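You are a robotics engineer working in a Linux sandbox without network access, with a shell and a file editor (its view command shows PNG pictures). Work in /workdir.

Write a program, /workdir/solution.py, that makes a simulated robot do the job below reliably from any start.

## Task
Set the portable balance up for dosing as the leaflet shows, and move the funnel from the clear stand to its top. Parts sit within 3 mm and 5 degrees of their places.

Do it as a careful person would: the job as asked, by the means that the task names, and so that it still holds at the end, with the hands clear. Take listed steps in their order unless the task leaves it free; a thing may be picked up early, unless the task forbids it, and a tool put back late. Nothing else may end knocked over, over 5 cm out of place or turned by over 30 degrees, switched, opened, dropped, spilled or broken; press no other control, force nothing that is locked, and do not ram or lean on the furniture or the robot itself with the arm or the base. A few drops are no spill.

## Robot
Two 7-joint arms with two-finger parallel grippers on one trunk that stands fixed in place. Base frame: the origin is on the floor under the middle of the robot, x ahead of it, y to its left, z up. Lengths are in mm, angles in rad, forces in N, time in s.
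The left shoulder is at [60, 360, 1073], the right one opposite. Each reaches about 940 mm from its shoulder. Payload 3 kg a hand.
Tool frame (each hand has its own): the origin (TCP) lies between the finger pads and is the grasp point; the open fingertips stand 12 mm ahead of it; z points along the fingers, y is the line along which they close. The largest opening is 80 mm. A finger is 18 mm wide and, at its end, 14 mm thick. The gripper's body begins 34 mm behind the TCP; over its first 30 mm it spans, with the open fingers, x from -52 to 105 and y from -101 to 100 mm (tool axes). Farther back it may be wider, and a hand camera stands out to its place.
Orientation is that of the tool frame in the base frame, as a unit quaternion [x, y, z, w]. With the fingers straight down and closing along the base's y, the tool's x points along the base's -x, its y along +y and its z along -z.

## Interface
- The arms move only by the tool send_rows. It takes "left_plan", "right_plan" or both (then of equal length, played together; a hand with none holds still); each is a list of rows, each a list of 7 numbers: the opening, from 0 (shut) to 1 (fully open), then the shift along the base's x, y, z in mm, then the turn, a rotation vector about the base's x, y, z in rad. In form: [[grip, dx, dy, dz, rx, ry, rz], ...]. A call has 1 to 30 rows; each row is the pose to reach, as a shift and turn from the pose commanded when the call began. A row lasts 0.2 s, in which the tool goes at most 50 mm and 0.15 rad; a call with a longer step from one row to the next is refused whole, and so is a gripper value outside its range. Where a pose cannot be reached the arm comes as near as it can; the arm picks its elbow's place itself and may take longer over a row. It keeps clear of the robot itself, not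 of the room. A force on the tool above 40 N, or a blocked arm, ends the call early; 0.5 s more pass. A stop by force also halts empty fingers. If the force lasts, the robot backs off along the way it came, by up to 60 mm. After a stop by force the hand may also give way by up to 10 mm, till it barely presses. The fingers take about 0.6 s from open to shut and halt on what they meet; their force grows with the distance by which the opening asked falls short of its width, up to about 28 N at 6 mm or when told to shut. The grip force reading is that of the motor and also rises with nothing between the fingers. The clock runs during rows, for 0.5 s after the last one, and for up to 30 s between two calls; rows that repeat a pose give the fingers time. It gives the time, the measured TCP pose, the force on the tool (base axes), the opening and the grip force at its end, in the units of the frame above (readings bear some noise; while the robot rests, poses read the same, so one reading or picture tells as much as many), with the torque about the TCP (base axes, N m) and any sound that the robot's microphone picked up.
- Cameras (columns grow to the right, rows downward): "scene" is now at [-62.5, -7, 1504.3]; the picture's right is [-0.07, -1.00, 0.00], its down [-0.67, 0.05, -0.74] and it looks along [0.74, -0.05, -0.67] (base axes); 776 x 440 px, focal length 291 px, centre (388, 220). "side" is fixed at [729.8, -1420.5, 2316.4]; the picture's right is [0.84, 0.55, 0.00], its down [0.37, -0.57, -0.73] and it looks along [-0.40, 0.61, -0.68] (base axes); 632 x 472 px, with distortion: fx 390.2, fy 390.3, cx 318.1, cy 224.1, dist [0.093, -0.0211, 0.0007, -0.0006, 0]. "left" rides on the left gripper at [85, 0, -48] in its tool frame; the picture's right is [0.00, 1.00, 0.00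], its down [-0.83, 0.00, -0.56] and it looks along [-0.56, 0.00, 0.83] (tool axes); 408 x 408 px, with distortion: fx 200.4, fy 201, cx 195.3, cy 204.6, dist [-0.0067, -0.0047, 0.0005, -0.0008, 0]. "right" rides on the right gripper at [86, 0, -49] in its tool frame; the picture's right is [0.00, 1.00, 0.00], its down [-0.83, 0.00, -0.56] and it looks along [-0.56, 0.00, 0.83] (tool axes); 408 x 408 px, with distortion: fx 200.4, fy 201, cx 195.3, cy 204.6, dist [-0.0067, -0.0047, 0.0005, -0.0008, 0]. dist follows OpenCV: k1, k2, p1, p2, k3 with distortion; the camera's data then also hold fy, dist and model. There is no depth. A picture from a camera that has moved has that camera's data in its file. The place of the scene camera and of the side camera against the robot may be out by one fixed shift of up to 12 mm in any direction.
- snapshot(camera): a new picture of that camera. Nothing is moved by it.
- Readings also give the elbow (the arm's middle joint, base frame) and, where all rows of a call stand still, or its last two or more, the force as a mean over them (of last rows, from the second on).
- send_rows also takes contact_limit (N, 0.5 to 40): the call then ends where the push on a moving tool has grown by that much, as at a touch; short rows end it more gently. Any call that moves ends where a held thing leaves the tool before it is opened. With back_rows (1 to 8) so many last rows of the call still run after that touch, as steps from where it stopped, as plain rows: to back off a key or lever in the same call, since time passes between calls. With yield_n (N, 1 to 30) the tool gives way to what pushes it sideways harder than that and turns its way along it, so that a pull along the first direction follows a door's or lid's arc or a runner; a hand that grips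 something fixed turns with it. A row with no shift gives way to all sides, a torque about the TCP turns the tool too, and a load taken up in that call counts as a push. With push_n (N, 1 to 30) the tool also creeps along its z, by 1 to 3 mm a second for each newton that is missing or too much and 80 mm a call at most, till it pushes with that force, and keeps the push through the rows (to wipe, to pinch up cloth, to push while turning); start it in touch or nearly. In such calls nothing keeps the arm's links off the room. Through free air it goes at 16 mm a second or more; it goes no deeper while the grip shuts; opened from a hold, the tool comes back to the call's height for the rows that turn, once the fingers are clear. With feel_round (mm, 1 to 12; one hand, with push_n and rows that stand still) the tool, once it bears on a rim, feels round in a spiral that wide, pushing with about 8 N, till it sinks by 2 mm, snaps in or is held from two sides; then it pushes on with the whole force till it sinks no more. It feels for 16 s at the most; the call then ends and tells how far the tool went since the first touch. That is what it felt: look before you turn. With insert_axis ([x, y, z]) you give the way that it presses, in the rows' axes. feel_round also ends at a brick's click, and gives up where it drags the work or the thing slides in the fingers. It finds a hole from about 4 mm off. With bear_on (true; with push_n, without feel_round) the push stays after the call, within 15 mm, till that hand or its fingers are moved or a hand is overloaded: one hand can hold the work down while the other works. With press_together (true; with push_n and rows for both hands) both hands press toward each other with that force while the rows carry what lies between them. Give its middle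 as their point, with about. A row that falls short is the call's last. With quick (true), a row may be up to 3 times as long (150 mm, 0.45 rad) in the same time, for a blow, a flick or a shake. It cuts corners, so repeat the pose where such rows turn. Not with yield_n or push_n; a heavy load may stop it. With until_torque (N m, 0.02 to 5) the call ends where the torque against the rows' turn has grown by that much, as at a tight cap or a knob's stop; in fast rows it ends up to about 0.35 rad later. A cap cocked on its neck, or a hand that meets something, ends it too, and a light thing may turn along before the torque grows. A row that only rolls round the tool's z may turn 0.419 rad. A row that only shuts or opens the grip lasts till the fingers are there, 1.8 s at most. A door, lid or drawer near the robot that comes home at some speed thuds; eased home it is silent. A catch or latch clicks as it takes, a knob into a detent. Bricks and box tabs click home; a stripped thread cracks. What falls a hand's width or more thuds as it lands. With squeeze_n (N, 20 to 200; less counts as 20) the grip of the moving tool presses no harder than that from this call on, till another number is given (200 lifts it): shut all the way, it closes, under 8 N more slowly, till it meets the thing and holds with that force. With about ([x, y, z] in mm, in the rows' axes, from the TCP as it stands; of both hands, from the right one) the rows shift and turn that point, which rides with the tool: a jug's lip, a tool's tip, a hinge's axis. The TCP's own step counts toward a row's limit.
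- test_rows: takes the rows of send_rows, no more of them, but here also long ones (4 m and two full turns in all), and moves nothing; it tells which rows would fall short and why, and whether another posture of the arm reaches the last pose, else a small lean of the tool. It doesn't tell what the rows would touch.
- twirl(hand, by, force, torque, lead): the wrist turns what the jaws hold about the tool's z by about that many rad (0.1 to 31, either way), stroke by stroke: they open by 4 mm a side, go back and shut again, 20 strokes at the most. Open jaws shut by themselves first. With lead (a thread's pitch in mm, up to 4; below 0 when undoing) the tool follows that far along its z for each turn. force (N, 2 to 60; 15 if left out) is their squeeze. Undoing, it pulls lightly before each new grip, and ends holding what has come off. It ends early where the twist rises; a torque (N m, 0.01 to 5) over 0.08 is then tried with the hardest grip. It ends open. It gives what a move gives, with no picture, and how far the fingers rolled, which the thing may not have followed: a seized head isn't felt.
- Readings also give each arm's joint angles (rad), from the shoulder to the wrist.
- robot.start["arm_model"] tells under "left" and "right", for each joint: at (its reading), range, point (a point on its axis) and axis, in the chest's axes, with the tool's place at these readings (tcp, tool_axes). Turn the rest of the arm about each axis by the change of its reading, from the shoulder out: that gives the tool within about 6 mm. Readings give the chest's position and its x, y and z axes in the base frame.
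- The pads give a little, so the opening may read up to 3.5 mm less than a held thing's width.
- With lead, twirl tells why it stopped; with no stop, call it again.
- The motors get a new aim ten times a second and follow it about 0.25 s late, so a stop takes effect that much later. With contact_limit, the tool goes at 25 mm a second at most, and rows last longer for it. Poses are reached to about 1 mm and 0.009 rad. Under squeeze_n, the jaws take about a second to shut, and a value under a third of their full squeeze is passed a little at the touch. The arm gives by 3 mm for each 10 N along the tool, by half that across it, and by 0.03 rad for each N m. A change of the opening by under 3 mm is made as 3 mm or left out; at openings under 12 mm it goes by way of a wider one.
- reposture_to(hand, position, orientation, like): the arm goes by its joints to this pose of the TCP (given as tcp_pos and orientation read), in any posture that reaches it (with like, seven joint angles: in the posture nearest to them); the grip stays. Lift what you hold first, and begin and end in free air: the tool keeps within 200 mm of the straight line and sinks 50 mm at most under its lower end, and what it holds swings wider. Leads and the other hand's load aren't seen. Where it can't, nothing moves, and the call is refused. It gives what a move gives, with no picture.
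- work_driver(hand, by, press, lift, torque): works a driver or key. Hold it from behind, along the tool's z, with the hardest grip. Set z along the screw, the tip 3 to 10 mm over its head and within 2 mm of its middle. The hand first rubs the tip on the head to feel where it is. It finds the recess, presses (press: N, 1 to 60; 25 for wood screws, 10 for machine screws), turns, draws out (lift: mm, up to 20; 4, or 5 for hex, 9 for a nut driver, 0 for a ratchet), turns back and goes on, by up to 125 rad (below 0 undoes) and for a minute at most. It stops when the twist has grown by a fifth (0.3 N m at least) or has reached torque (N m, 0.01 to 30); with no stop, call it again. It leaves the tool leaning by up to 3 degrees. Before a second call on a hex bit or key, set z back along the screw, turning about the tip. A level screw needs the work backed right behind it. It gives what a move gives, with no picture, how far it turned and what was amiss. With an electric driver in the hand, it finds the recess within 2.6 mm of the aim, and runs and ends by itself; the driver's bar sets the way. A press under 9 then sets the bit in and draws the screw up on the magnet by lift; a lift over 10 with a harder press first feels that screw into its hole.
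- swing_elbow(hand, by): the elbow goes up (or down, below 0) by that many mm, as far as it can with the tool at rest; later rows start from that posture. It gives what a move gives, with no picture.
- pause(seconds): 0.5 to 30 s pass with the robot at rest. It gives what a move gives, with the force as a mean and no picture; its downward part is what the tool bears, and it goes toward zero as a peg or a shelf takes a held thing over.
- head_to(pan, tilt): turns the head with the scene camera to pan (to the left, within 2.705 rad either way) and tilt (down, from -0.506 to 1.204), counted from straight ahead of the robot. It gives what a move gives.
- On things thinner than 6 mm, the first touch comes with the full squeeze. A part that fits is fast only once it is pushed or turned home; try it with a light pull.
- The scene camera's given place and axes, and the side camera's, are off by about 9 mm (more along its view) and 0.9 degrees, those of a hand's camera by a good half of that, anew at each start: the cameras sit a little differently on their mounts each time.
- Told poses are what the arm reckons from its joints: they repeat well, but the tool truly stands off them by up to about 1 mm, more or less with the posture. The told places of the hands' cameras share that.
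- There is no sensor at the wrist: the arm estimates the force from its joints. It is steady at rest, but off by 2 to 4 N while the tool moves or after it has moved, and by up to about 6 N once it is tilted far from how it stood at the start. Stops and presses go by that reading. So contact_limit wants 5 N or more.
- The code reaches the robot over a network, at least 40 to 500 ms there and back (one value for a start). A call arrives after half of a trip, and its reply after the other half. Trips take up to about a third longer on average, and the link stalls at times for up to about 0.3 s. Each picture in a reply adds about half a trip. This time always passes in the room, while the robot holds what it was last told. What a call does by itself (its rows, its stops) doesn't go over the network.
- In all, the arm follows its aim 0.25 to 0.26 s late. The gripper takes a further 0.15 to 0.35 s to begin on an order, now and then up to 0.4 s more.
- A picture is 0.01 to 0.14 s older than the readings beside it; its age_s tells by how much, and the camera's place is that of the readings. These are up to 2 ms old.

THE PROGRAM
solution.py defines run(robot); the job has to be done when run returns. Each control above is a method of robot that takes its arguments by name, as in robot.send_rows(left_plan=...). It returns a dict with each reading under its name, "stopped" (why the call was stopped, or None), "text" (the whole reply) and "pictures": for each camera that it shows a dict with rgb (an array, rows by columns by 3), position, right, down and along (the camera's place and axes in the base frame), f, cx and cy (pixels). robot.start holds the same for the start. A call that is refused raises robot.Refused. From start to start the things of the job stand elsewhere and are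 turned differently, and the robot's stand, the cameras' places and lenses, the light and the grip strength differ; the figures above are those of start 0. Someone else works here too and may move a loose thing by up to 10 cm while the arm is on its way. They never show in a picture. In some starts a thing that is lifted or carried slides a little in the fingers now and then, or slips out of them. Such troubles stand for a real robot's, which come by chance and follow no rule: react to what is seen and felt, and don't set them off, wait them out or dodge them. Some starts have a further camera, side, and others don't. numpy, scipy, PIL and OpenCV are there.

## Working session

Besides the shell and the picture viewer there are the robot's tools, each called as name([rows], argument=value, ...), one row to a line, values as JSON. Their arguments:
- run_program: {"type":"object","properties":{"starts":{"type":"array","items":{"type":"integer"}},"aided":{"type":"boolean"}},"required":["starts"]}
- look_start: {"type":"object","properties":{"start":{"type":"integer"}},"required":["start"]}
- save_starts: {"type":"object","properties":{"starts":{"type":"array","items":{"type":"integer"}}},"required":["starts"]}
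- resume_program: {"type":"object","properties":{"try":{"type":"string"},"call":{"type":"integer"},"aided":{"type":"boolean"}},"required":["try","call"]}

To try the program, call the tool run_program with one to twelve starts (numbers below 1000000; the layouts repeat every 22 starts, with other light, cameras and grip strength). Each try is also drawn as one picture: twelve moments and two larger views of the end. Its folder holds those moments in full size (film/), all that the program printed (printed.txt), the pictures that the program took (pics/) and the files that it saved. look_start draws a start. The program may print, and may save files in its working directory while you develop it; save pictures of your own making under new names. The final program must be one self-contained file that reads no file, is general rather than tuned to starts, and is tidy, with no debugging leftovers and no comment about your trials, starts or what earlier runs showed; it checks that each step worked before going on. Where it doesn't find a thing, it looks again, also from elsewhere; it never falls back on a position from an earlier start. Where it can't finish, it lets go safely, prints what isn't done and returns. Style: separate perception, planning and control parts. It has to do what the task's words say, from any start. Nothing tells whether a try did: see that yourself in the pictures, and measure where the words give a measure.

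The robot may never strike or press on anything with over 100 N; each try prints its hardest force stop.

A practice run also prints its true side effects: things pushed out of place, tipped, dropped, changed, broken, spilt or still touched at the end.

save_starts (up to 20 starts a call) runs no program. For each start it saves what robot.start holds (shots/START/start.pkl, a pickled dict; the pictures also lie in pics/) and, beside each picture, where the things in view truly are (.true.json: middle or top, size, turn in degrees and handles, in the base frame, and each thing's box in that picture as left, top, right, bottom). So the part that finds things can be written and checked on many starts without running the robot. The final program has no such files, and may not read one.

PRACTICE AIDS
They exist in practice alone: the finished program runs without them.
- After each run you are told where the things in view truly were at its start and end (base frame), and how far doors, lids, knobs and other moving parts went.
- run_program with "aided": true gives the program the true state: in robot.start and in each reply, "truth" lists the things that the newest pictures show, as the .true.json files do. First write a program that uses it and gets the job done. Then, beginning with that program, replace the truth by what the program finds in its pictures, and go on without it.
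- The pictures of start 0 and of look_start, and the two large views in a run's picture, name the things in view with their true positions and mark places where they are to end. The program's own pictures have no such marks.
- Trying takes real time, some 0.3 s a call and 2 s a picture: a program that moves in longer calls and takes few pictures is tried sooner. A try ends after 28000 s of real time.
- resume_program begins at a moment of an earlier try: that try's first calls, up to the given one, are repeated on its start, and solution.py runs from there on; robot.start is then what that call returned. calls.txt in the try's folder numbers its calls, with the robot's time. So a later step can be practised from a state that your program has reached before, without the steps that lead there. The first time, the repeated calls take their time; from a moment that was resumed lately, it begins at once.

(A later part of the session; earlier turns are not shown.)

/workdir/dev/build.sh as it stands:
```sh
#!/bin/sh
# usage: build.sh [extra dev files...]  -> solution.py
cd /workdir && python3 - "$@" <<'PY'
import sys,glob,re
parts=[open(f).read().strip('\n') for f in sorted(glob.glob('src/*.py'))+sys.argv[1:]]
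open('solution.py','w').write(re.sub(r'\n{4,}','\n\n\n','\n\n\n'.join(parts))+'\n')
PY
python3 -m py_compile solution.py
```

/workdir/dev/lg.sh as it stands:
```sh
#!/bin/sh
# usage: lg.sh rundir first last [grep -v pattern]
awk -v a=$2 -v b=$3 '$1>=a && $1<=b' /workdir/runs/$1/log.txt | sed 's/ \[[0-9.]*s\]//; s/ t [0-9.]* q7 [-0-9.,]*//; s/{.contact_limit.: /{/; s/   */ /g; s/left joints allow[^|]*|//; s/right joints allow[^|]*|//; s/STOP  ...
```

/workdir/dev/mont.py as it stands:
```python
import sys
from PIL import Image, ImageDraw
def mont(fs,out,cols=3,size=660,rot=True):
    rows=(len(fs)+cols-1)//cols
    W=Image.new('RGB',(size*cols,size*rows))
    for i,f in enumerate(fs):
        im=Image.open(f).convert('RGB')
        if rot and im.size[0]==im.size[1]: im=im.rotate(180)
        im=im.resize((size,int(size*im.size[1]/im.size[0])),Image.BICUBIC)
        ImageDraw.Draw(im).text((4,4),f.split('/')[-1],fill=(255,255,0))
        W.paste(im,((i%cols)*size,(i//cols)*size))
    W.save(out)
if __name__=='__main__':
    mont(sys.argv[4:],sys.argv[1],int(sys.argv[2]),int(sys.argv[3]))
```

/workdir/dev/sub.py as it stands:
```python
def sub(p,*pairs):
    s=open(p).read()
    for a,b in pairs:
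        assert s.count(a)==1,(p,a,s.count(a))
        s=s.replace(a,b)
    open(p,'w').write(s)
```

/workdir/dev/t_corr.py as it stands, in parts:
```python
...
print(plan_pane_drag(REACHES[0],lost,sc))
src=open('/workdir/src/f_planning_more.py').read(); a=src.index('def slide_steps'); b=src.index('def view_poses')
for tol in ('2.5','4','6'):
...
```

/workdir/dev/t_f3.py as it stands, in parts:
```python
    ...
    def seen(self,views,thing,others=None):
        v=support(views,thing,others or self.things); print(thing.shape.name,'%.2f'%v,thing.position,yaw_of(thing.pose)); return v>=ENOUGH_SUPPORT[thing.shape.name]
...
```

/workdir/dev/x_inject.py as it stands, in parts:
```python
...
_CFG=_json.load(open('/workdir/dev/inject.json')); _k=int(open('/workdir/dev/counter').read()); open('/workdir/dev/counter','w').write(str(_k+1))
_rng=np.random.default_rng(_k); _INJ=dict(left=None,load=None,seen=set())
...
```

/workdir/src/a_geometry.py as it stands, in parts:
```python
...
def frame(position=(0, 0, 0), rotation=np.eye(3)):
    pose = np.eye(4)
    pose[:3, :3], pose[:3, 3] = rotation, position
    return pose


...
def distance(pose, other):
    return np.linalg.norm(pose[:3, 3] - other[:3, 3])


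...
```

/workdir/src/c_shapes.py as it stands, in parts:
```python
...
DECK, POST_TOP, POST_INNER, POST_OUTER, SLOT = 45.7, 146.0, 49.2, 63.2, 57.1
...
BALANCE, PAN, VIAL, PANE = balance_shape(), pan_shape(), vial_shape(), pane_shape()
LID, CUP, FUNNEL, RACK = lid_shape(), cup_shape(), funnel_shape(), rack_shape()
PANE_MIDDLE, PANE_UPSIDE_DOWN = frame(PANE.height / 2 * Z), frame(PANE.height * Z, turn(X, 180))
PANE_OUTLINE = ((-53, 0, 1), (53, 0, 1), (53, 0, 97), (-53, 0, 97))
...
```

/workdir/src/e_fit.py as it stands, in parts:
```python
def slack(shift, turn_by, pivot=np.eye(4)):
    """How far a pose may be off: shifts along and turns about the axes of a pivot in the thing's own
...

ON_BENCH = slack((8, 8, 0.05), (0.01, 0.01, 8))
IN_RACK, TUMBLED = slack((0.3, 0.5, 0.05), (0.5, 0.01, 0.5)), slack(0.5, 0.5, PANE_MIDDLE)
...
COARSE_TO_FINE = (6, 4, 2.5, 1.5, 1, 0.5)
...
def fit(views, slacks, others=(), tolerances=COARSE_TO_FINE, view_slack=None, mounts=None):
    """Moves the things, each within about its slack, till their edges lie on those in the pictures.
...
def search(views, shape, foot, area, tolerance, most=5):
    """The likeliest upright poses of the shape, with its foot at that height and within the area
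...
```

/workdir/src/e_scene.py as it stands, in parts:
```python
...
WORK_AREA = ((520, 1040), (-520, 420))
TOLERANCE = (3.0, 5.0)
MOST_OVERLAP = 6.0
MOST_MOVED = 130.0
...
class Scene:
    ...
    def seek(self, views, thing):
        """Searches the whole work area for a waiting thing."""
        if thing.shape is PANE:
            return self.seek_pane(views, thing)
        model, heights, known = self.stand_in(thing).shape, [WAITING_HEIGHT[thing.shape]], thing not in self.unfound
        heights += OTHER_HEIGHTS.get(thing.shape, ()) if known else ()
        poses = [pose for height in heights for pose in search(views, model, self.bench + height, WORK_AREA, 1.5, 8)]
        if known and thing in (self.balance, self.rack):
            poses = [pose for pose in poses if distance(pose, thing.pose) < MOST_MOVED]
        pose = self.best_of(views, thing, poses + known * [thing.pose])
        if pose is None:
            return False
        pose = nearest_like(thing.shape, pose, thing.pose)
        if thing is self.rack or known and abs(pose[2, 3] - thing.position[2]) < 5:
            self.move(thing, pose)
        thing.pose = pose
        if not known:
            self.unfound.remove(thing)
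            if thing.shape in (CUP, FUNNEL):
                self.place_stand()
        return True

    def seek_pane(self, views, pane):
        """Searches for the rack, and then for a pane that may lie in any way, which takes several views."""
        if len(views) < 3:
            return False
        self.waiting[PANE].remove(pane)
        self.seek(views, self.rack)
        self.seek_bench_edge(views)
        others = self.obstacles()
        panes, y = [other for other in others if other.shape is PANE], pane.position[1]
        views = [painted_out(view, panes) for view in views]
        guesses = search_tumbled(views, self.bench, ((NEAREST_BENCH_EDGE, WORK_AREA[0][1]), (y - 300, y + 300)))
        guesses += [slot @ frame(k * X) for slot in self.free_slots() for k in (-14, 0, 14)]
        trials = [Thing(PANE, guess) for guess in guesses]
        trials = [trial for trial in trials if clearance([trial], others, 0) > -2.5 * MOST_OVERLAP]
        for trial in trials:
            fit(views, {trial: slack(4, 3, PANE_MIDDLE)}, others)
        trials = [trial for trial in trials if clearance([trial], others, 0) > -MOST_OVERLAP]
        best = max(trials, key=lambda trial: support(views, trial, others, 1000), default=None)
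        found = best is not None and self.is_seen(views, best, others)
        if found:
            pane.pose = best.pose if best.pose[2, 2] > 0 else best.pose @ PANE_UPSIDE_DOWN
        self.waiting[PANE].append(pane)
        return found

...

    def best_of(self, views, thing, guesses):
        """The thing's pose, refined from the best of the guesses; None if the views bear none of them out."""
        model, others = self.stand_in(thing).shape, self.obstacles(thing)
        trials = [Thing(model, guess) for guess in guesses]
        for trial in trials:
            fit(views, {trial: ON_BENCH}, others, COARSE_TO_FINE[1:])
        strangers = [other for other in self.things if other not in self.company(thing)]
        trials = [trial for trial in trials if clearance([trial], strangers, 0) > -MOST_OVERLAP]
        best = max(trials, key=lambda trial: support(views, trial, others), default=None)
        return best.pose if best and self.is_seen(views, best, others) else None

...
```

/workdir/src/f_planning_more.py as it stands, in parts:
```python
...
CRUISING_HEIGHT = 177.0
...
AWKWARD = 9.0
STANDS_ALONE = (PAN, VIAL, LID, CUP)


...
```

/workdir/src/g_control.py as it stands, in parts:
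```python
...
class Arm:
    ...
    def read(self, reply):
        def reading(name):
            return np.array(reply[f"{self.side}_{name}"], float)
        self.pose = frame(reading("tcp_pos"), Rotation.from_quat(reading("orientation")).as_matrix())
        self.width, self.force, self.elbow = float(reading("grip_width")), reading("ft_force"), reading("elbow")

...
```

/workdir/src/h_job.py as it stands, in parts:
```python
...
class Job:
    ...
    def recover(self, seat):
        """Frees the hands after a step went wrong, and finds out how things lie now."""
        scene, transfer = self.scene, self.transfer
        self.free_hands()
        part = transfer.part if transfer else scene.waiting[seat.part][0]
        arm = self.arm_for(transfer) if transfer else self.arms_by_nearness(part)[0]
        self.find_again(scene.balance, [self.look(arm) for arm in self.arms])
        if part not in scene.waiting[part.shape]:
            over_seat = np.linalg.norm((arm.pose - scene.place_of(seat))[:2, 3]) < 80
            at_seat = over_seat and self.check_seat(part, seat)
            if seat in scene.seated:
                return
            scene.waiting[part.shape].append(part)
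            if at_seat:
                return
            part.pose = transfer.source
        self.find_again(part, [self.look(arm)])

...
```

```bash
cd /workdir && cp solution.py dev/solution_058.py; ls runs/058_start1108 runs/058_start1108/film | head -30; grep -n "left the tool" runs/058_start1108/calls.txt | cut -c1-250; sed -n '1,3p' runs/058_start1108/calls.txt | cut -c1-300; ls runs/058_start1108/pics | tail -70 | grep png | tr '\n' ' '
```

```text
runs/058_start1108:
calls.txt
film
film.png
pics
printed.txt
solution.py

runs/058_start1108/film:
00_0s.png
01_28s.png
02_78s.png
03_104s.png
04_137s.png
05_173s.png
06_231s.png
07_287s.png
08_358s.png
09_445s.png
10_550s.png
11_676s.png
1 0.2 s test_rows
2 1.9 s send_rows
3 2.1 s snapshot
323_right.png 330_left.png 331_right.png 338_left.png 340_left.png 343_left.png 350_left.png 351_right.png 356_left.png 357_right.png 359_left.png 360_right.png 361_left.png 366_left.png 369_left.png 374_left.png 378_left.png 381_left.png 384_left.png 387_left.png 390_left.png 395_right.png 398_right.png 401_right.png 405_right.png 408_right.png 411_right.png 416_left.png 419_left.png 422_left.png 426_left.png 431_right.png 434_right.png 437_right.png 440_right.png 
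```

```bash
cd /workdir && sed -n '318,335p' runs/058_start1108/calls.txt | tr '\n' ';'; P=runs/058_start1108/pics; python3 dev/mont.py v/a.png 4 300 $P/350_left.png $P/351_right.png $P/356_left.png $P/357_right.png $P/359_left.png $P/360_right.png $P/369_left.png $P/374_left.png
```

```text
318 552.2 s snapshot;319 552.5 s snapshot;320 553.2 s snapshot;321 555.1 s test_rows;322 559.7 s send_rows;323 560.0 s test_rows;324 566.1 s send_rows;325 566.3 s snapshot;326 566.5 s test_rows;327 568.8 s send_rows;328 568.9 s snapshot;329 569.2 s test_rows;330 571.9 s send_rows;331 574.8 s test_rows;332 576.8 s send_rows;333 576.9 s snapshot;334 577.1 s test_rows;335 579.3 s send_rows;
```

View /workdir/v/a.png

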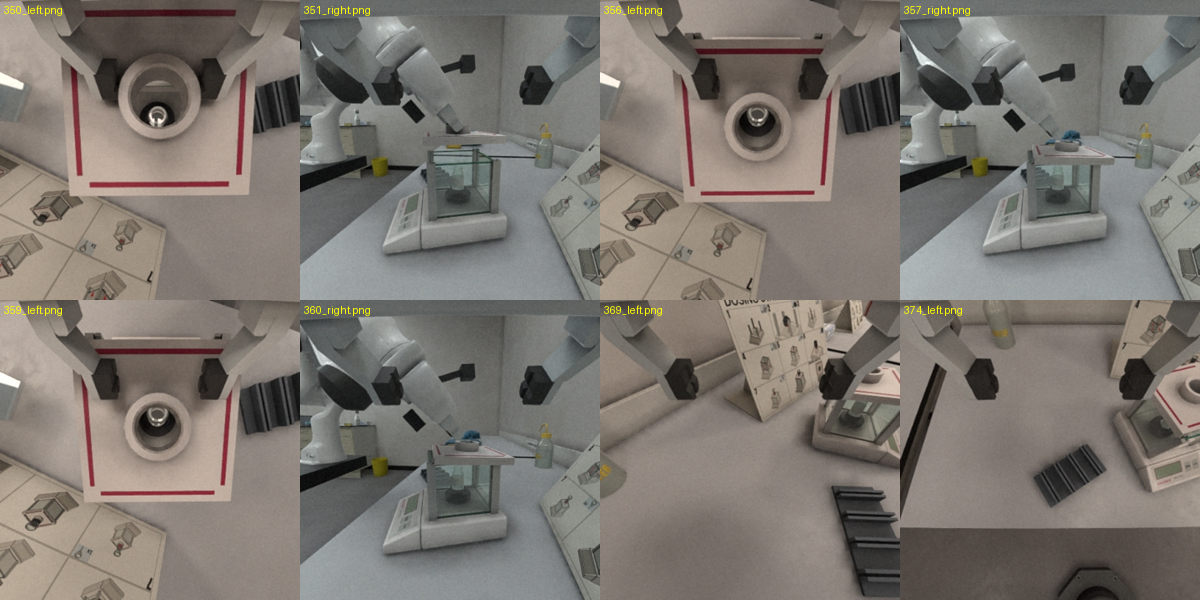

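```bash
cd /workdir && cat dev/x_inject.py dev/inject.json; echo; cat dev/counter; sed -n 12,100p dev/trace.py | cut -c1-230
```

```text
# ---- experiment: lets go of parts on their way (not part of the final program)
import os as _os, json as _json
_CFG=_json.load(open('/workdir/dev/inject.json')); _k=int(open('/workdir/dev/counter').read()); open('/workdir/dev/counter','w').write(str(_k+1))
_rng=np.random.default_rng(_k); _INJ=dict(left=None,load=None,seen=set())
_first=_k%4 if _CFG.get('stagger') else 0
_drive=drive
def drive(paths,limit=None,push=None):
    arm=next(iter(paths)); job=_JOB[0]
    if arm.load and len(paths)==1 and arm.load.thing.shape.name in _CFG['parts']:
        n=sum(s.part is arm.load.thing.shape for s in job.scene.seated); key=(arm.load.thing.shape.name,n)
        if arm.load is not _INJ['load']:
            _INJ['load']=arm.load; fresh=key not in _INJ['seen'] and (n>=_first or key[0]!='pane')
            _INJ['left']=_rng.uniform(*_CFG['range']) if fresh else None; _INJ['seen'].add(key); _INJ['D']=_INJ['left']
        if _INJ['left'] is not None:
            path=paths[arm]; run_=np.cumsum([distance(a,b) for a,b in zip([arm.aim]+path,path)])
            if run_[-1]<_INJ['left']: _INJ['left']-=run_[-1]
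            else:
                k=int(np.searchsorted(run_,_INJ['left'])); path=(path+path[-1:]*4)[:min(k+3,30)]; rows=[arm.row_to(p) for p in path]; shape=arm.load.thing.shape
                for r in rows[k:]: r[0]=(GRIPS[shape].width+10)/80
                rep=arm.robot.send_rows(**{arm.side+'_plan':rows}); arm.read(rep); arm.aim=path[-1]; _INJ['left']=None
                arm.robot.pause(seconds=1.5); _log('INJECT',key,'D %.0f'%_INJ['D'],arm.pose[:3,3]); _INJ['report']=shape
                raise Trouble('the %s slipped out of the fingers'%shape.name)
    return _drive(paths,limit,push)
_look0=Job.look
def _look1(self,arm):
    v=_look0(self,arm); tr=self.robot.truth or []; tr=tr if isinstance(tr,list) else tr.get('things',[])
    sh=_INJ.get('report')
    if sh:
        key={'pan':'vial pan','vial':'dosing vial','cup':'funnel cup','funnel':'powder funnel','pane':'glass pane'}.get(sh.name,sh.name)
        m=[t for t in tr if t['name'].endswith(key) and ((t.get('tilt') or 0)>4 or sh is not PANE)]
        if m:
            _INJ['report']=None
            for t in m: _log('FELL',sh.name,t['centre'],'in rack',apply(inverse(self.scene.rack.pose),t['centre']),'yaw',round(wrap(t['yaw']-yaw_of(self.scene.rack.pose),180)),'tilt',t.get('tilt'),'z',t.get('foot_top_z'),'others',[round(apply(inverse(self.scene.rack.pose),p.position)[1]) for p in self.scene.waiting[PANE] if p is not self.transfer.part])
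    return v
Job.look=_look1
if _CFG.get('only'): SEATS[:]=[s for s in SEATS if s.part.name in _CFG['only']]
{"parts":["pane"],"only":["pane"],"range":[45,300],"stagger":true}

12    def __getattr__(s,name):
        f=getattr(s._r,name)
        def g(**k):
            _N[0]+=1; rep=f(**k)
            if name=='send_rows':
                for side in('left','right'):
                    if side+'_plan' in k:
                        pl=k[side+'_plan']
                        _log('   rows',side[0],len(pl),np.array(pl[-1][1:4]),'g%.0f'%(pl[-1][0]*80),{a:b for a,b in k.items() if 'plan' not in a} or '','->',np.array(rep[side+'_tcp_pos']),'f',np.array(rep[side+'_ft_force']),'w',re
                if rep['stopped'] or any(w in rep['text'] for w in ('sound','heard','thud','click','short')): _log('   TEXT',' | '.join(l for l in rep['text'].split('\n') if not l.startswith(('left_','right_','chest','head','time'
            if name=='test_rows':
                if 'short' in rep['text']: _log('   TEST',rep['text'][:150])
            elif rep.get('truth'):
                s.truth=rep['truth']; tr=s.truth if isinstance(s.truth,list) else s.truth.get('things',[])
                odd=[(t['name'],t['centre'],t['yaw'],t.get('tilt')) for t in tr if (t.get('tilt') or 0)>8 and 'leaflet' not in t['name']]
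                if odd and odd!=s.odd: _log('ODD',odd)
                s.odd=odd
                for t in tr:
                    if t['name'] in ('pane rack','portable balance','clear stand'):
                        c=np.array([*t['centre'],t['yaw']]); o=s.was.setdefault(t['name'],c)
                        if np.abs(c-o).max()>3.5: _log('MOVED',t['name'],c-o); s.was[t['name']]=c
            return rep
        return g
def _wrap(owner,name,show):
    f=owner[name] if isinstance(owner,dict) else getattr(owner,name)
    def g(*a,**k):
        t=_time.process_time(); r=f(*a,**k)
        try:
            s=show(r,*a,**k)
            if s is not None: _log(name,s,'[%.1fs]'%(_time.process_time()-t))
        except Exception as e: _log(name,'logfail',repr(e))
        return r
    if isinstance(owner,dict): owner[name]=g
    else: setattr(owner,name,g)
_JOB=[None]
def _truth(shape,pose):
    tr=_JOB[0].robot.truth
    if not tr: return ''
    tr=tr if isinstance(tr,list) else tr.get('things',[])
    c=apply(pose,(-30,0,73) if shape is BALANCE else shape.height/2*Z)
    key={'pan':'vial pan','vial':'dosing vial','cup':'funnel cup','funnel':'powder funnel','pane':'glass pane','rack':'pane rack'}.get(shape.name,shape.name)
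    m=[t for t in tr if t['name'].endswith(key)]
    if not m: return ''
    t=min(m,key=lambda t:np.linalg.norm(c-t['centre']))
    return ' TRUE %s err %s yaw %s tilt %s'%(t['centre'],c-t['centre'],t['yaw'],t.get('tilt'))
def _ev(kind,views,things,**k): _EV.append(dict(kind=kind,n=_N[0],views=[(v.n,v.camera,v.pose,v.told,[(b.shape.name,getattr(b.shape,'key',None),b.pose) for b in v.blockers]) for v in views],things=[(t.shape.name,t.pose) for t in t
_hs=hand_shape
def hand_shape(o,w=True):
    s=_hs(o,w); s.key=(o,w); return s
def _look(r,s,arm): r.n=_N[0]
_wrap(Job,'look',_look)
def _seen(r,s,views,t,others=None):
    _ev('seen',views,[t]+[o for o in (others or s.things) if o is not t],mounts=dict(s.mounts),bench=s.bench)
    return '%s %s %s %s%s'%(t.shape.name,r,_p(t.pose),' '.join('%.2f'%support([v],t,others or s.things) for v in views) if len(views)<4 else '%.2f'%support(views,t,others or s.things),_truth(t.shape,t.pose))
_wrap(Scene,'is_seen',_seen)
_wrap(Scene,'calibrate',lambda r,s,v:'%.1f %s'%(s.bench,[twist_between(np.eye(4),m)*[1,1,1,57,57,57] for m in s.mounts.values()]))
_wrap(Scene,'seek',lambda r,s,v,t:'%s %s %s'%(t.shape.name,r,_p(t.pose)))
def _held(r,s,v,load,tool,seat):
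    m=twist_between(nearest_like(seat.part,s.place_of(seat),load.thing.pose),load.thing.pose)*[1,1,1,57.3,57.3,57.3]
    sl=(tool@load.in_hand-tool@load.taken)[:3,3]
    return '%s %s off seat %s %s %s'%(seat.part.name,r,m,'SLIDE' if np.linalg.norm(sl)>4 else 'slid',sl)
_wrap(Scene,'measure_held',_held)
_wrap(Scene,'measure_seated',lambda r,s,v,part,seat:'%s %s %s'%(seat.name,None if r is None else np.array(r),twist_between(nearest_like(seat.part,s.place_of(seat),part.pose),part.pose)*[1,1,1,57.3,57.3,57.3]))
_wrap(globals(),'plan_step',lambda r,reaches,seat,scene:_ct((_JOB[0].arm_for(r[0]),r[0]),seat)+' whole %s'%r[1] if r[0] else 'NONE')
_ct=(lambda r,seat:'%s %s cost %.1f grasp %s pick %s spare %.0f place %s spare %.0f'%(seat.name,r[0].side,r[1].cost,r[1].grasp[:3,3],r[0].reach.angles(r[1].source@r[1].grasp),r[0].reach.spare(r[1].source@r[1].grasp),r[0].reach.ang
_wrap(Job,'post_observer',lambda r,s,arm,*a:'%s %s'%(s.partner(arm).pose[:3,3],s.partner(arm).reach.angles(s.partner(arm).pose)))
_wrap(Job,'try_travel',lambda r,s,arm,pose:None if r else 'NOWAY %s %s %s -> %s %s'%(arm.side,arm.pose[:3,3],arm.reach.angles(arm.pose),pose[:3,3],arm.reach.angles(pose)))
_wrap(globals(),'plan_balance_move',lambda r,reach,*a:'%s %.0f'%(_p(r),pane_reach(reach,r)))
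_init=Job.__init__
def _jinit(s,robot): _init(s,robot); _JOB[0]=s
Job.__init__=_jinit
_tinit=Trouble.__init__
def _tr(s,*a): Exception.__init__(s,*a); _log('TROUBLE',*a)
def print(*a): _log('PRINT',*a)
Trouble.__init__=_tr; Stuck.__init__=lambda s,*a:(Exception.__init__(s,*a),_log('TROUBLE STUCK',*a))[0]
_run=run
def run(robot):
    try: _run(_Robot(robot))
    except Exception: _log(_tb.format_exc()); raise
    finally:
        open('log.txt','w').write('\n'.join(_LOG)+'\n'); _pickle.dump(_EV,open('events.pkl','wb'))
_wrap(globals(),'plan_pinch',lambda r,reaches,pane,place,scene:'%s cost %.1f skew %.0f depth %.0f grasp %s tool %s'%(_JOB[0].arm_for(r).side,r.cost,r.skew,grasp_depth(PANE,r.grasp),r.grasp[:3,3],r.reach.angles(pinch_poses(r.source
_wrap(Scene,'seek_bench_edge',lambda r,s,v:_p(s.bench_edge))
_wrap(globals(),'plan_pane_drag',lambda g,reach,*a:'%s %d %s %s -> %s %s'%(g.opening,len(g.poses),g.poses[0][:3,3],reach.angles(g.poses[0]),g.poses[-1][:3,3],reach.angles(g.poses[-1])) if g else 'NONE')
```

```bash
cd /workdir && cat > /tmp/e1.py <<'EOF'
exec(open('dev/sub.py').read())
sub('src/e_scene.py',
('''        pose = self.best_of(views, thing, poses + known * [thing.pose])
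        if pose is None:
            return False
''','''        pose = self.best_of(views, thing, poses + known * [thing.pose], ON_BENCH, COARSE_TO_FINE[1:])
        if pose is None:
            return known and thing.shape in STANDS_ALONE and self.seek_askew(views, thing)
'''),
('''    def seek_pane(self, views, pane):''','''    def seek_askew(self, views, part):
        """Searches for a part that has fallen onto something and may lie askew, which takes several views."""
        if len(views) < 3:
            return False
        poses = [pose for height in np.arange(10, POST_TOP + 20, 22)
                 for pose in search(views, part.shape, self.bench + height, WORK_AREA, 5, 2)]
        pose = self.best_of(views, part, poses, ASKEW, (12, 10, 8, *COARSE_TO_FINE))
        if pose is not None:
            part.pose = pose
        return pose is not None

    def seek_pane(self, views, pane):'''),
('def best_of(self, views, thing, guesses):','def best_of(self, views, thing, guesses, freedom, tolerances):'),
('fit(views, {trial: ON_BENCH}, others, COARSE_TO_FINE[1:])','fit(views, {trial: freedom}, others, tolerances)'),
('MOST_OVERLAP = 6.0','MOST_OVERLAP = 8.0'),
('> -2.5 * MOST_OVERLAP','> -2 * MOST_OVERLAP'))
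sub('src/e_fit.py',('ON_BENCH = slack((8, 8, 0.05), (0.01, 0.01, 8))','ON_BENCH, ASKEW = slack((8, 8, 0.05), (0.01, 0.01, 8)), slack(10, 12)'))
sub('src/f_planning_more.py',('STANDS_ALONE = (PAN, VIAL, LID, CUP)\n',''))
sub('src/c_shapes.py',('PANE_MIDDLE, PANE_UPSIDE_DOWN =','STANDS_ALONE = (PAN, VIAL, LID, CUP)\nPANE_MIDDLE, PANE_UPSIDE_DOWN ='))
sub('src/h_job.py',('            part.pose = transfer.source\n','            part.pose = frame((*arm.pose[:2, 3], transfer.source[2, 3]), transfer.source[:3, :3])\n'))
sub('dev/x_inject.py',
("fresh=key not in _INJ['seen'] and (n>=_first or key[0]!='pane')","fresh=_INJ.setdefault('n',[]).count(key)<_CFG.get('times',1) and (n>=_first or key[0]!='pane')"),
("_INJ['left']=None\n                arm.robot","_INJ['left']=None; _INJ['n'].append((shape.name,sum(s.part is shape for s in job.scene.seated)))\n                arm.robot"),
("_INJ['left']=_rng.uniform(*_CFG['range']) if fresh else None;","_INJ['left']=_rng.uniform(*_CFG['range'])*(distance(job.transfer.source,job.transfer.goal)+(2*CRUISING_HEIGHT+1450-job.transfer.source[2,3]-job.transfer.goal[2,3] if key[0]!='lid' else 200)-10 if _CFG.get('share') else 1) if fresh else None;"))
EOF
python3 /tmp/e1.py; echo '{"parts":["pan","lid"],"range":[0.35,0.85],"share":true,"times":2}' > dev/inject.json; sed -i "s/,'others',\[round(apply.*$/)/" dev/x_inject.py; dev/build.sh dev/trace.py dev/x_inject.py; grep -n "FELL" dev/x_inject.py | cut -c1-250
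```

```text
35:            for t in m: _log('FELL',sh.name,t['centre'],'in rack',apply(inverse(self.scene.rack.pose),t['centre']),'yaw',round(wrap(t['yaw']-yaw_of(self.scene.rack.pose),180)),'tilt',t.get('tilt'),'z',t.get('foot_top_z'))
```

run_program(starts=[1112,1113,1114], aided=true)

```text
start 1112: the program ran to its end; ended at 619 s after 412 calls; force stops 0; side effects: none; picture: runs/059_start1112/film.png
truly, at the start (base frame, mm): black vial pan middle [710.0, -261.0, 738.0], turned -117.0 degrees; dosing vial middle [730.0, -357.0, 753.0], turned -127.0 degrees; glass pane middle [668.0, 215.0, 782.0], turned 34.0 degrees; glass pane middle [690.0, 181.0, 782.0], turned 34.0 degrees; glass pane middle [713.0, 148.0, 782.0], turned 34.0 degrees; glass pane middle [735.0, 115.0, 782.0], turned 34.0 degrees; shield lid middle [885.0, 212.0, 740.0], turned -73.0 degrees; black funnel cup middle [841.0, -247.0, 810.0], turned -99.0 degrees; powder funnel middle [830.0, -316.0, 795.0], turned -99.0 degrees; pane rack middle [701.0, 165.0, 739.0], turned -56.0 degrees; clear stand middle [835.0, -282.0, 767.0], turned -99.0 degrees; portable balance middle [780.0, -50.0, 798.0], turned -90.0 degrees
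truly, at the end (base frame, mm): black vial pan middle [779.0, -26.0, 787.0], turned -94.0 degrees; dosing vial middle [779.0, -25.0, 816.0], turned -112.0 degrees; glass pane middle [794.0, -81.0, 820.0], turned 16.0 degrees; glass pane middle [833.0, -10.0, 820.0], turned -74.0 degrees; glass pane middle [762.0, 29.0, 820.0], turned 16.0 degrees; glass pane middle [723.0, -41.0, 820.0], turned -74.0 degrees; shield lid middle [778.0, -25.0, 880.0], turned -74.0 degrees; black funnel cup middle [779.0, -26.0, 896.0], turned -128.0 degrees; powder funnel middle [779.0, -26.0, 894.0], turned -98.0 degrees; pane rack middle [703.0, 163.0, 739.0], turned -56.0 degrees; clear stand middle [835.0, -281.0, 767.0], turned -98.0 degrees

start 1113: the program ran to its end; ended at 149 s after 93 calls; force stops 0; side effects: none; picture: runs/059_start1113/film.png
truly, at the start (base frame, mm): black vial pan middle [614.0, -212.0, 738.0], turned -86.0 degrees; dosing vial middle [752.0, -325.0, 753.0], turned -95.0 degrees; glass pane middle [679.0, 280.0, 782.0], turned 4.0 degrees; glass pane middle [682.0, 240.0, 782.0], turned 4.0 degrees; glass pane middle [685.0, 200.0, 782.0], turned 4.0 degrees; glass pane middle [688.0, 161.0, 782.0], turned 4.0 degrees; shield lid middle [869.0, 219.0, 740.0], turned -73.0 degrees; black funnel cup middle [875.0, -281.0, 810.0], turned -108.0 degrees; powder funnel middle [853.0, -348.0, 795.0], turned -108.0 degrees; pane rack middle [684.0, 220.0, 739.0], turned -86.0 degrees; clear stand middle [864.0, -316.0, 767.0], turned -108.0 degrees; portable balance middle [780.0, -50.0, 798.0], turned -90.0 degrees
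truly, at the end (base frame, mm): black vial pan middle [799.0, 4.0, 786.0], turned -69.0 degrees; dosing vial middle [752.0, -325.0, 753.0], turned -95.0 degrees; glass pane middle [679.0, 280.0, 782.0], turned 4.0 degrees; glass pane middle [682.0, 240.0, 782.0], turned 4.0 degrees; glass pane middle [685.0, 200.0, 782.0], turned 4.0 degrees; glass pane middle [688.0, 161.0, 782.0], turned 4.0 degrees; shield lid middle [869.0, 219.0, 740.0], turned -73.0 degrees; black funnel cup middle [875.0, -281.0, 810.0], turned -108.0 degrees; powder funnel middle [853.0, -348.0, 795.0], turned -108.0 degrees; pane rack middle [684.0, 220.0, 739.0], turned -86.0 degrees

start 1114: the program ran to its end; ended at 854 s after 562 calls; force stops 0; side effects: none; picture: runs/059_start1114/film.png
truly, at the start (base frame, mm): black vial pan middle [638.0, -193.0, 738.0], turned -80.0 degrees; dosing vial middle [728.0, -256.0, 753.0], turned -78.0 degrees; glass pane middle [713.0, 247.0, 782.0], turned -27.0 degrees; glass pane middle [695.0, 212.0, 782.0], turned -27.0 degrees; glass pane middle [677.0, 176.0, 782.0], turned -27.0 degrees; glass pane middle [659.0, 140.0, 782.0], turned -27.0 degrees; shield lid middle [905.0, 189.0, 740.0], turned -114.0 degrees; black funnel cup middle [822.0, -272.0, 810.0], turned -97.0 degrees; powder funnel middle [813.0, -341.0, 795.0], turned -97.0 degrees; pane rack middle [686.0, 194.0, 739.0], turned -117.0 degrees; portable balance middle [780.0, -50.0, 798.0], turned -90.0 degrees; clear stand middle [817.0, -307.0, 767.0], turned -97.0 degrees
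truly, at the end (base frame, mm): black vial pan middle [770.0, -35.0, 787.0], turned -71.0 degrees; dosing vial middle [770.0, -35.0, 816.0], turned -64.0 degrees; glass pane middle [715.0, -50.0, 820.0], turned -76.0 degrees; glass pane middle [757.0, 20.0, 820.0], turned 14.0 degrees; glass pane middle [826.0, -22.0, 820.0], turned -76.0 degrees; glass pane middle [785.0, -91.0, 820.0], turned 14.0 degrees; shield lid middle [770.0, -36.0, 880.0], turned -75.0 degrees; black funnel cup middle [771.0, -35.0, 896.0], turned -127.0 degrees; powder funnel middle [771.0, -35.0, 894.0], turned -97.0 degrees; pane rack middle [683.0, 192.0, 739.0], turned -116.0 degrees; clear stand middle [817.0, -305.0, 767.0], turned -97.0 degrees
```

```bash
cd /workdir && cat > dev/il.sh <<'EOF'
#!/bin/sh
r=$1; shift
for s in "$@"; do echo "== $s"; W=${W:-150} /workdir/dev/lg.sh ${r}_start$s 41 9999 | grep "INJECT\|FELL\|TROUBLE\|seek \(pan\|lid\) \|PRINT [SNT][toh]\|plan_step NONE\|Error\|NOWAY" | grep -v "slipped out" | sed 's/in rack \[[^]]*\]//' | awk '!seen[$2 $3 $4 $5 $6 $7 $8 $9]++' | head -${N:-22}; done
EOF
chmod +x dev/il.sh; dev/il.sh 059 1112 1113 1114
```

```text
== 1112
82 INJECT ('pan', 0) D 423 [777.3 -26.2 923.5]
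86 FELL pan [778.0, -26.0, 787.0]  yaw 52 tilt 0 z [774.0, 800.0]
139 try_travel NOWAY left [798.4 174.9 885.8] [-95.6 45.8 -0.1] -> [678.7 173.5 918.6] [33.8 35. 0. ]
291 INJECT ('lid', 0) D 378 [774.6 -25.6 934.3]
294 FELL lid [800.0, 25.0, 882.0]  yaw 74 tilt 3 z [861.0, 903.0]
298 seek lid False (774.7 -25.4 726.6 y-72.9 l0.1)
311 seek lid True (798.1 23.8 869.0 y18.0 l3.4)
338 try_travel NOWAY right [ 689.6 -206.3 957. ] [64.2 45.8 -0.1] -> [ 838.8 -248.1 916.9] [30. 10. 0.]
412 PRINT The balance is set up.
== 1113
79 INJECT ('pan', 0) D 423 [781.8 -25.1 929.7]
83 FELL pan [799.0, 4.0, 786.0]  yaw -73 tilt 4 z [770.0, 801.0]
87 seek pan True (1012.0 -103.2 724.5 y0.1 l0.0)
87 plan_step NONE
87 TROUBLE STUCK the pan or its place is out of reach
87 PRINT Stopped, as the pan or its place is out of reach.
93 PRINT Not done: the pan on the spindle; the vial in the pan; the back pane in its slots; the right pane in its slots; the front pane in its slots; 
== 1114
81 INJECT ('pan', 0) D 239 [720.1 -92.5 932.7]
85 FELL pan [628.0, -155.0, 738.0]  yaw -50 tilt 0 z [725.0, 751.0]
89 seek pan False (720.2 -92.9 727.4 y-0.3 l0.1)
111 seek pan True (627.7 -153.6 727.4 y-0.3 l0.0)
131 INJECT ('pan', 0) D 397 [769.1 -33.4 889.1]
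136 FELL pan [771.0, -36.0, 787.0]  yaw -44 tilt 0 z [774.0, 800.0]
368 INJECT ('lid', 0) D 216 [847.8 98.7 934.8]
371 FELL lid [877.0, 138.0, 740.0]  yaw -79 tilt 0 z [725.0, 755.0]
373 seek lid True (875.8 138.3 727.4 y163.7 l0.0)
392 INJECT ('lid', 0) D 192 [834.2 74.3 935.8]
395 FELL lid [788.0, 129.0, 762.0]  yaw -82 tilt 20 z [725.0, 800.0]
397 seek lid True (795.8 114.8 727.4 y-95.7 l0.0)
402 TROUBLE the lid is not where it was
408 seek lid False (795.8 114.8 727.4 y-95.7 l0.0)
424 seek lid True (785.6 124.3 750.4 y71.2 l20.1)
443 seek lid False (786.9 134.8 750.4 y-109.2 l20.1)
459 seek lid True (786.4 122.0 750.4 y71.1 l20.2)
562 PRINT The balance is set up.
```

```bash
cd /workdir && wc -l src/*.py && cat src/e_scene.py
```

```text
   144 src/a_geometry.py
   117 src/b_shapes_core.py
   159 src/c_shapes.py
   182 src/d_perception_core.py
   224 src/e_fit.py
   228 src/e_scene.py
    96 src/f_planning_core.py
   396 src/f_planning_more.py
   106 src/g_control.py
   423 src/h_job.py
  2075 total


USUAL_BENCH_HEIGHT = 725.0
NEAREST_BENCH_EDGE = 450
WORK_AREA = ((520, 1040), (-520, 420))
TOLERANCE = (3.0, 5.0)
MOST_OVERLAP = 8.0
MOST_MOVED = 130.0
# The support that a thing needs to count as seen; glass shows fewer of its edges.
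ENOUGH_SUPPORT = {"balance": 0.35, "lid": 0.42, "rack": 0.35, "pane": 0.3, "pan": 0.3, "cup": 0.36,
                  "funnel": 0.19, "vial": 0.27, "bench": 0.4}


class Scene:
    """What is known of the bench and the things on it, and of how the cameras sit on the hands."""

    def __init__(self):
        self.bench, self.bench_edge = USUAL_BENCH_HEIGHT, frame(NEAREST_BENCH_EDGE * X)
        self.mounts = {"left": np.eye(4), "right": np.eye(4)}
        self.waiting = {shape: [Thing(shape, np.eye(4))] for shape in WAITING_HEIGHT}
        self.waiting[PANE] = [Thing(PANE, slot) for slot in RACK_SLOTS]
        self.balance, self.rack = self.waiting[BALANCE][0], self.waiting[RACK][0]
        self.stand = Thing(STAND, np.eye(4))
        self.unfound = [self.waiting[shape][0] for shape in WAITING_HEIGHT]
        self.seated = {}

    @property
    def things(self):
        return [*itertools.chain(*self.waiting.values()), *self.seated.values(), self.stand]

    def beside(self, *left_out):
        return [thing for thing in self.things if thing not in left_out] + [Thing(BACK_OF_BENCH, frame(self.bench * Z))]

    def obstacles(self, *left_out):
        return self.beside(*left_out) + [Thing(BENCH, raised(self.bench_edge, self.bench))]

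    def holder_of(self, seat):
        return next(thing for thing in (self.balance, *self.seated.values()) if thing.shape is seat.holder)

    def place_of(self, seat):
        return self.holder_of(seat).pose @ seat.pose

    def is_tumbled(self, thing):
        """Whether it is a pane that doesn't stand in one of the rack's slots."""
        slots = (nearest_like(PANE, self.rack.pose @ slot, thing.pose) for slot in RACK_SLOTS)
        slips = (twist_between(slot, thing.pose) for slot in slots)
        return thing.shape is PANE and not any(np.less(sizes(slip * (0.1, 1, 1, 1, 1, 1)), 4).all() for slip in slips)

    def ready(self, shape):
        """The waiting things of that shape which stand as they should."""
        return [thing for thing in self.waiting[shape] if not self.is_tumbled(thing)]

    def free_slots(self):
        slots = [self.rack.pose @ slot for slot in RACK_SLOTS]
        return [slot for slot in slots if all(abs(apply(inverse(slot), pane.position)[1]) > 15
                                              for pane in self.waiting[PANE])]

    def company(self, thing):
        """The things that move when this one is moved."""
        groups = ([self.balance, *self.seated.values()], [self.rack, *self.ready(PANE)],
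                  [self.stand, *self.waiting[CUP], *self.waiting[FUNNEL]])
        return next((group for group in groups if thing in group), [thing])

    def move(self, thing, pose):
        step = pose @ inverse(thing.pose)
        for member in self.company(thing):
            member.pose = step @ member.pose

    def stand_in(self, thing):
        """A copy of the thing to try poses with; the rack's has the panes in it."""
        return joined(thing, self.ready(PANE)) if thing is self.rack else Thing(thing.shape, thing.pose)

    def is_seen(self, views, thing, others=None):
        return support(views, thing, others or self.things) >= ENOUGH_SUPPORT[thing.shape.name]

    def calibrate(self, views):
        """Fits the cameras' mounts and the bench's height to the things that are easy to see."""
        for view in views:
            view.pose = view.told @ self.mounts[view.camera]
        plain = []
        for shape in (BALANCE, RACK, LID, PAN, CUP):
            model = self.stand_in(self.waiting[shape][0]).shape
            plain += [Thing(model, pose) for pose in
                      search(views, model, self.bench + WAITING_HEIGHT[shape], WORK_AREA, 4, 1)]
        for tolerances in ((8, 6, 4, 3, 2), (2, 1.5, 1, 1)):
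            self.bench += fit(views, dict.fromkeys(plain, ON_BENCH), (), tolerances, VIEW_SLACK, self.mounts)
            plain = [thing for thing in plain if self.is_seen(views, thing, plain)]

    def seek(self, views, thing):
        """Searches the whole work area for a waiting thing."""
        if thing.shape is PANE:
            return self.seek_pane(views, thing)
        model, heights, known = self.stand_in(thing).shape, [WAITING_HEIGHT[thing.shape]], thing not in self.unfound
        heights += OTHER_HEIGHTS.get(thing.shape, ()) if known else ()
        poses = [pose for height in heights for pose in search(views, model, self.bench + height, WORK_AREA, 1.5, 8)]
        if known and thing in (self.balance, self.rack):
            poses = [pose for pose in poses if distance(pose, thing.pose) < MOST_MOVED]
        pose = self.best_of(views, thing, poses + known * [thing.pose], ON_BENCH, COARSE_TO_FINE[1:])
        if pose is None:
            return known and thing.shape in STANDS_ALONE and self.seek_askew(views, thing)
        pose = nearest_like(thing.shape, pose, thing.pose)
        if thing is self.rack or known and abs(pose[2, 3] - thing.position[2]) < 5:
            self.move(thing, pose)
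        thing.pose = pose
        if not known:
            self.unfound.remove(thing)
            if thing.shape in (CUP, FUNNEL):
                self.place_stand()
        return True

    def seek_askew(self, views, part):
        """Searches for a part that has fallen onto something and may lie askew, which takes several views."""
        if len(views) < 3:
            return False
        poses = [pose for height in np.arange(10, POST_TOP + 20, 22)
                 for pose in search(views, part.shape, self.bench + height, WORK_AREA, 5, 2)]
        pose = self.best_of(views, part, poses, ASKEW, (12, 10, 8, *COARSE_TO_FINE))
        if pose is not None:
            part.pose = pose
        return pose is not None

    def seek_pane(self, views, pane):
        """Searches for the rack, and then for a pane that may lie in any way, which takes several views."""
        if len(views) < 3:
            return False
        self.waiting[PANE].remove(pane)
        self.seek(views, self.rack)
        self.seek_bench_edge(views)
        others = self.obstacles()
        panes, y = [other for other in others if other.shape is PANE], pane.position[1]
        views = [painted_out(view, panes) for view in views]
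        guesses = search_tumbled(views, self.bench, ((NEAREST_BENCH_EDGE, WORK_AREA[0][1]), (y - 300, y + 300)))
        guesses += [slot @ frame(k * X) for slot in self.free_slots() for k in (-14, 0, 14)]
        trials = [Thing(PANE, guess) for guess in guesses]
        trials = [trial for trial in trials if clearance([trial], others, 0) > -2 * MOST_OVERLAP]
        for trial in trials:
            fit(views, {trial: slack(4, 3, PANE_MIDDLE)}, others)
        trials = [trial for trial in trials if clearance([trial], others, 0) > -MOST_OVERLAP]
        best = max(trials, key=lambda trial: support(views, trial, others, 1000), default=None)
        found = best is not None and self.is_seen(views, best, others)
        if found:
            pane.pose = best.pose if best.pose[2, 2] > 0 else best.pose @ PANE_UPSIDE_DOWN
        self.waiting[PANE].append(pane)
        return found

    def seek_bench_edge(self, views):
        trials = [Thing(BENCH, frame((x, 0, self.bench))) for x in range(NEAREST_BENCH_EDGE, 650, 20)]
        for trial in trials:
            fit(views, {trial: slack((10, 0.01, 0.01), (0.01, 0.01, 2))}, self.things, (12, 8, 4, 2))
        best = max(trials, key=lambda trial: support(views, trial, self.things))
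        if self.is_seen(views, best):
            self.bench_edge = raised(best.pose, -self.bench)

    def best_of(self, views, thing, guesses, freedom, tolerances):
        """The thing's pose, refined from the best of the guesses; None if the views bear none of them out."""
        model, others = self.stand_in(thing).shape, self.obstacles(thing)
        trials = [Thing(model, guess) for guess in guesses]
        for trial in trials:
            fit(views, {trial: freedom}, others, tolerances)
        strangers = [other for other in self.things if other not in self.company(thing)]
        trials = [trial for trial in trials if clearance([trial], strangers, 0) > -MOST_OVERLAP]
        best = max(trials, key=lambda trial: support(views, trial, others), default=None)
        return best.pose if best and self.is_seen(views, best, others) else None

    def confirm(self, views, thing):
        """Refines a waiting thing's pose, if the views show it about where it was."""
        if thing in self.ready(PANE):
            self.confirm(views, self.rack)
        trial, others = self.stand_in(thing), self.obstacles(thing)
        if thing.shape is PANE:
            fit(views, {trial: TUMBLED if self.is_tumbled(thing) else IN_RACK}, others, COARSE_TO_FINE[2:])
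        else:
            fit(views, {trial: ON_BENCH}, others, view_slack=LONE_VIEW_SLACK)
        if distance(trial.pose, thing.pose) > 8 or not self.is_seen(views, trial, others):
            return False
        if thing in (self.balance, self.rack):
            self.move(thing, trial.pose)
        thing.pose = trial.pose
        return True

    def place_stand(self):
        """Infers the clear stand from the cup and the funnel in it."""
        cup, funnel = self.waiting[CUP][0].position, self.waiting[FUNNEL][0].position
        (x, y, _), line = (cup + funnel) / 2, cup - funnel
        self.stand.pose = upright((x, y, self.bench), np.degrees(np.arctan2(line[1], line[0])))

    def fit_with_holder(self, views, part, freedom, seat, tolerances):
        """Fits the part together with its holder and the balance, so that the errors common to them drop out."""
        slacks = {self.holder_of(seat): slack((1.5, 1.5, 0.7), (0.2, 0.2, 1)),
                  self.balance: slack((1.5, 1.5, 0.3), (0.1, 0.1, 1)), part: freedom}
        foot = self.balance.position[2]
        fit(views, slacks, self.things, tolerances, VIEW_SLACK)
        self.balance.pose = upright((*self.balance.position[:2], foot), yaw_of(self.balance.pose))

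    def measure_held(self, views, load, tool, seat):
        """Measures how the part lies in the fingers, where it may have slid. Tells whether it was seen."""
        part, holder = load.thing, self.holder_of(seat)
        in_fingers = slack(*load.looseness, inverse(load.taken))
        trials = [Thing(part.shape, raised(tool @ load.taken, -slide)) for slide in range(0, 26, 5)]
        for trial in trials:
            fit(views, {trial: in_fingers}, self.things, COARSE_TO_FINE[1:-1])
        best = max(trials, key=lambda trial: support(views, trial, self.things))
        part.pose = tool @ load.between_pads(inverse(tool) @ best.pose)
        self.fit_with_holder(views, part, in_fingers, seat, COARSE_TO_FINE[1:])
        load.in_hand = inverse(tool) @ part.pose
        return self.is_seen(views, part) and self.is_seen(views, holder, self.things + [part])

    def measure_seated(self, views, part, seat):
        """How far a part that was let go lies from its seat, in mm and degrees; inf if it isn't there."""
        middle = frame(part.shape.height / 2 * Z)
        place = nearest_like(part.shape, self.place_of(seat), part.pose)
        trials = [Thing(part.shape, raised(place, height)) for height in (0, 0, seat.depth / 2)]
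        for trial, freedom, first in zip(trials, (1.5, 3, 3), (3, 0, 0)):
            fit(views, {trial: slack(freedom, freedom, middle)}, self.things, COARSE_TO_FINE[first:])
        part.pose = max(trials, key=lambda trial: support(views, trial, self.things)).pose
        self.fit_with_holder(views, part, slack(1, 1, middle), seat, COARSE_TO_FINE[3:])
        if not self.is_seen(views, part):
            return np.inf, np.inf
        place = nearest_like(part.shape, self.place_of(seat), part.pose)
        return sizes(twist_between(place @ middle, part.pose @ middle))


def nearest_like(shape, place, pose):
    """Of the poses in which the shape fills the place alike, the one that is turned most like the pose."""
    relative = place[:3, :3].T @ pose[:3, :3]
    spin = np.degrees(np.arctan2(relative[1, 0] - relative[0, 1], relative[0, 0] + relative[1, 1]))
    return place @ upright((0, 0, 0), spin - wrap(spin, shape.period) if shape.period else spin)
```

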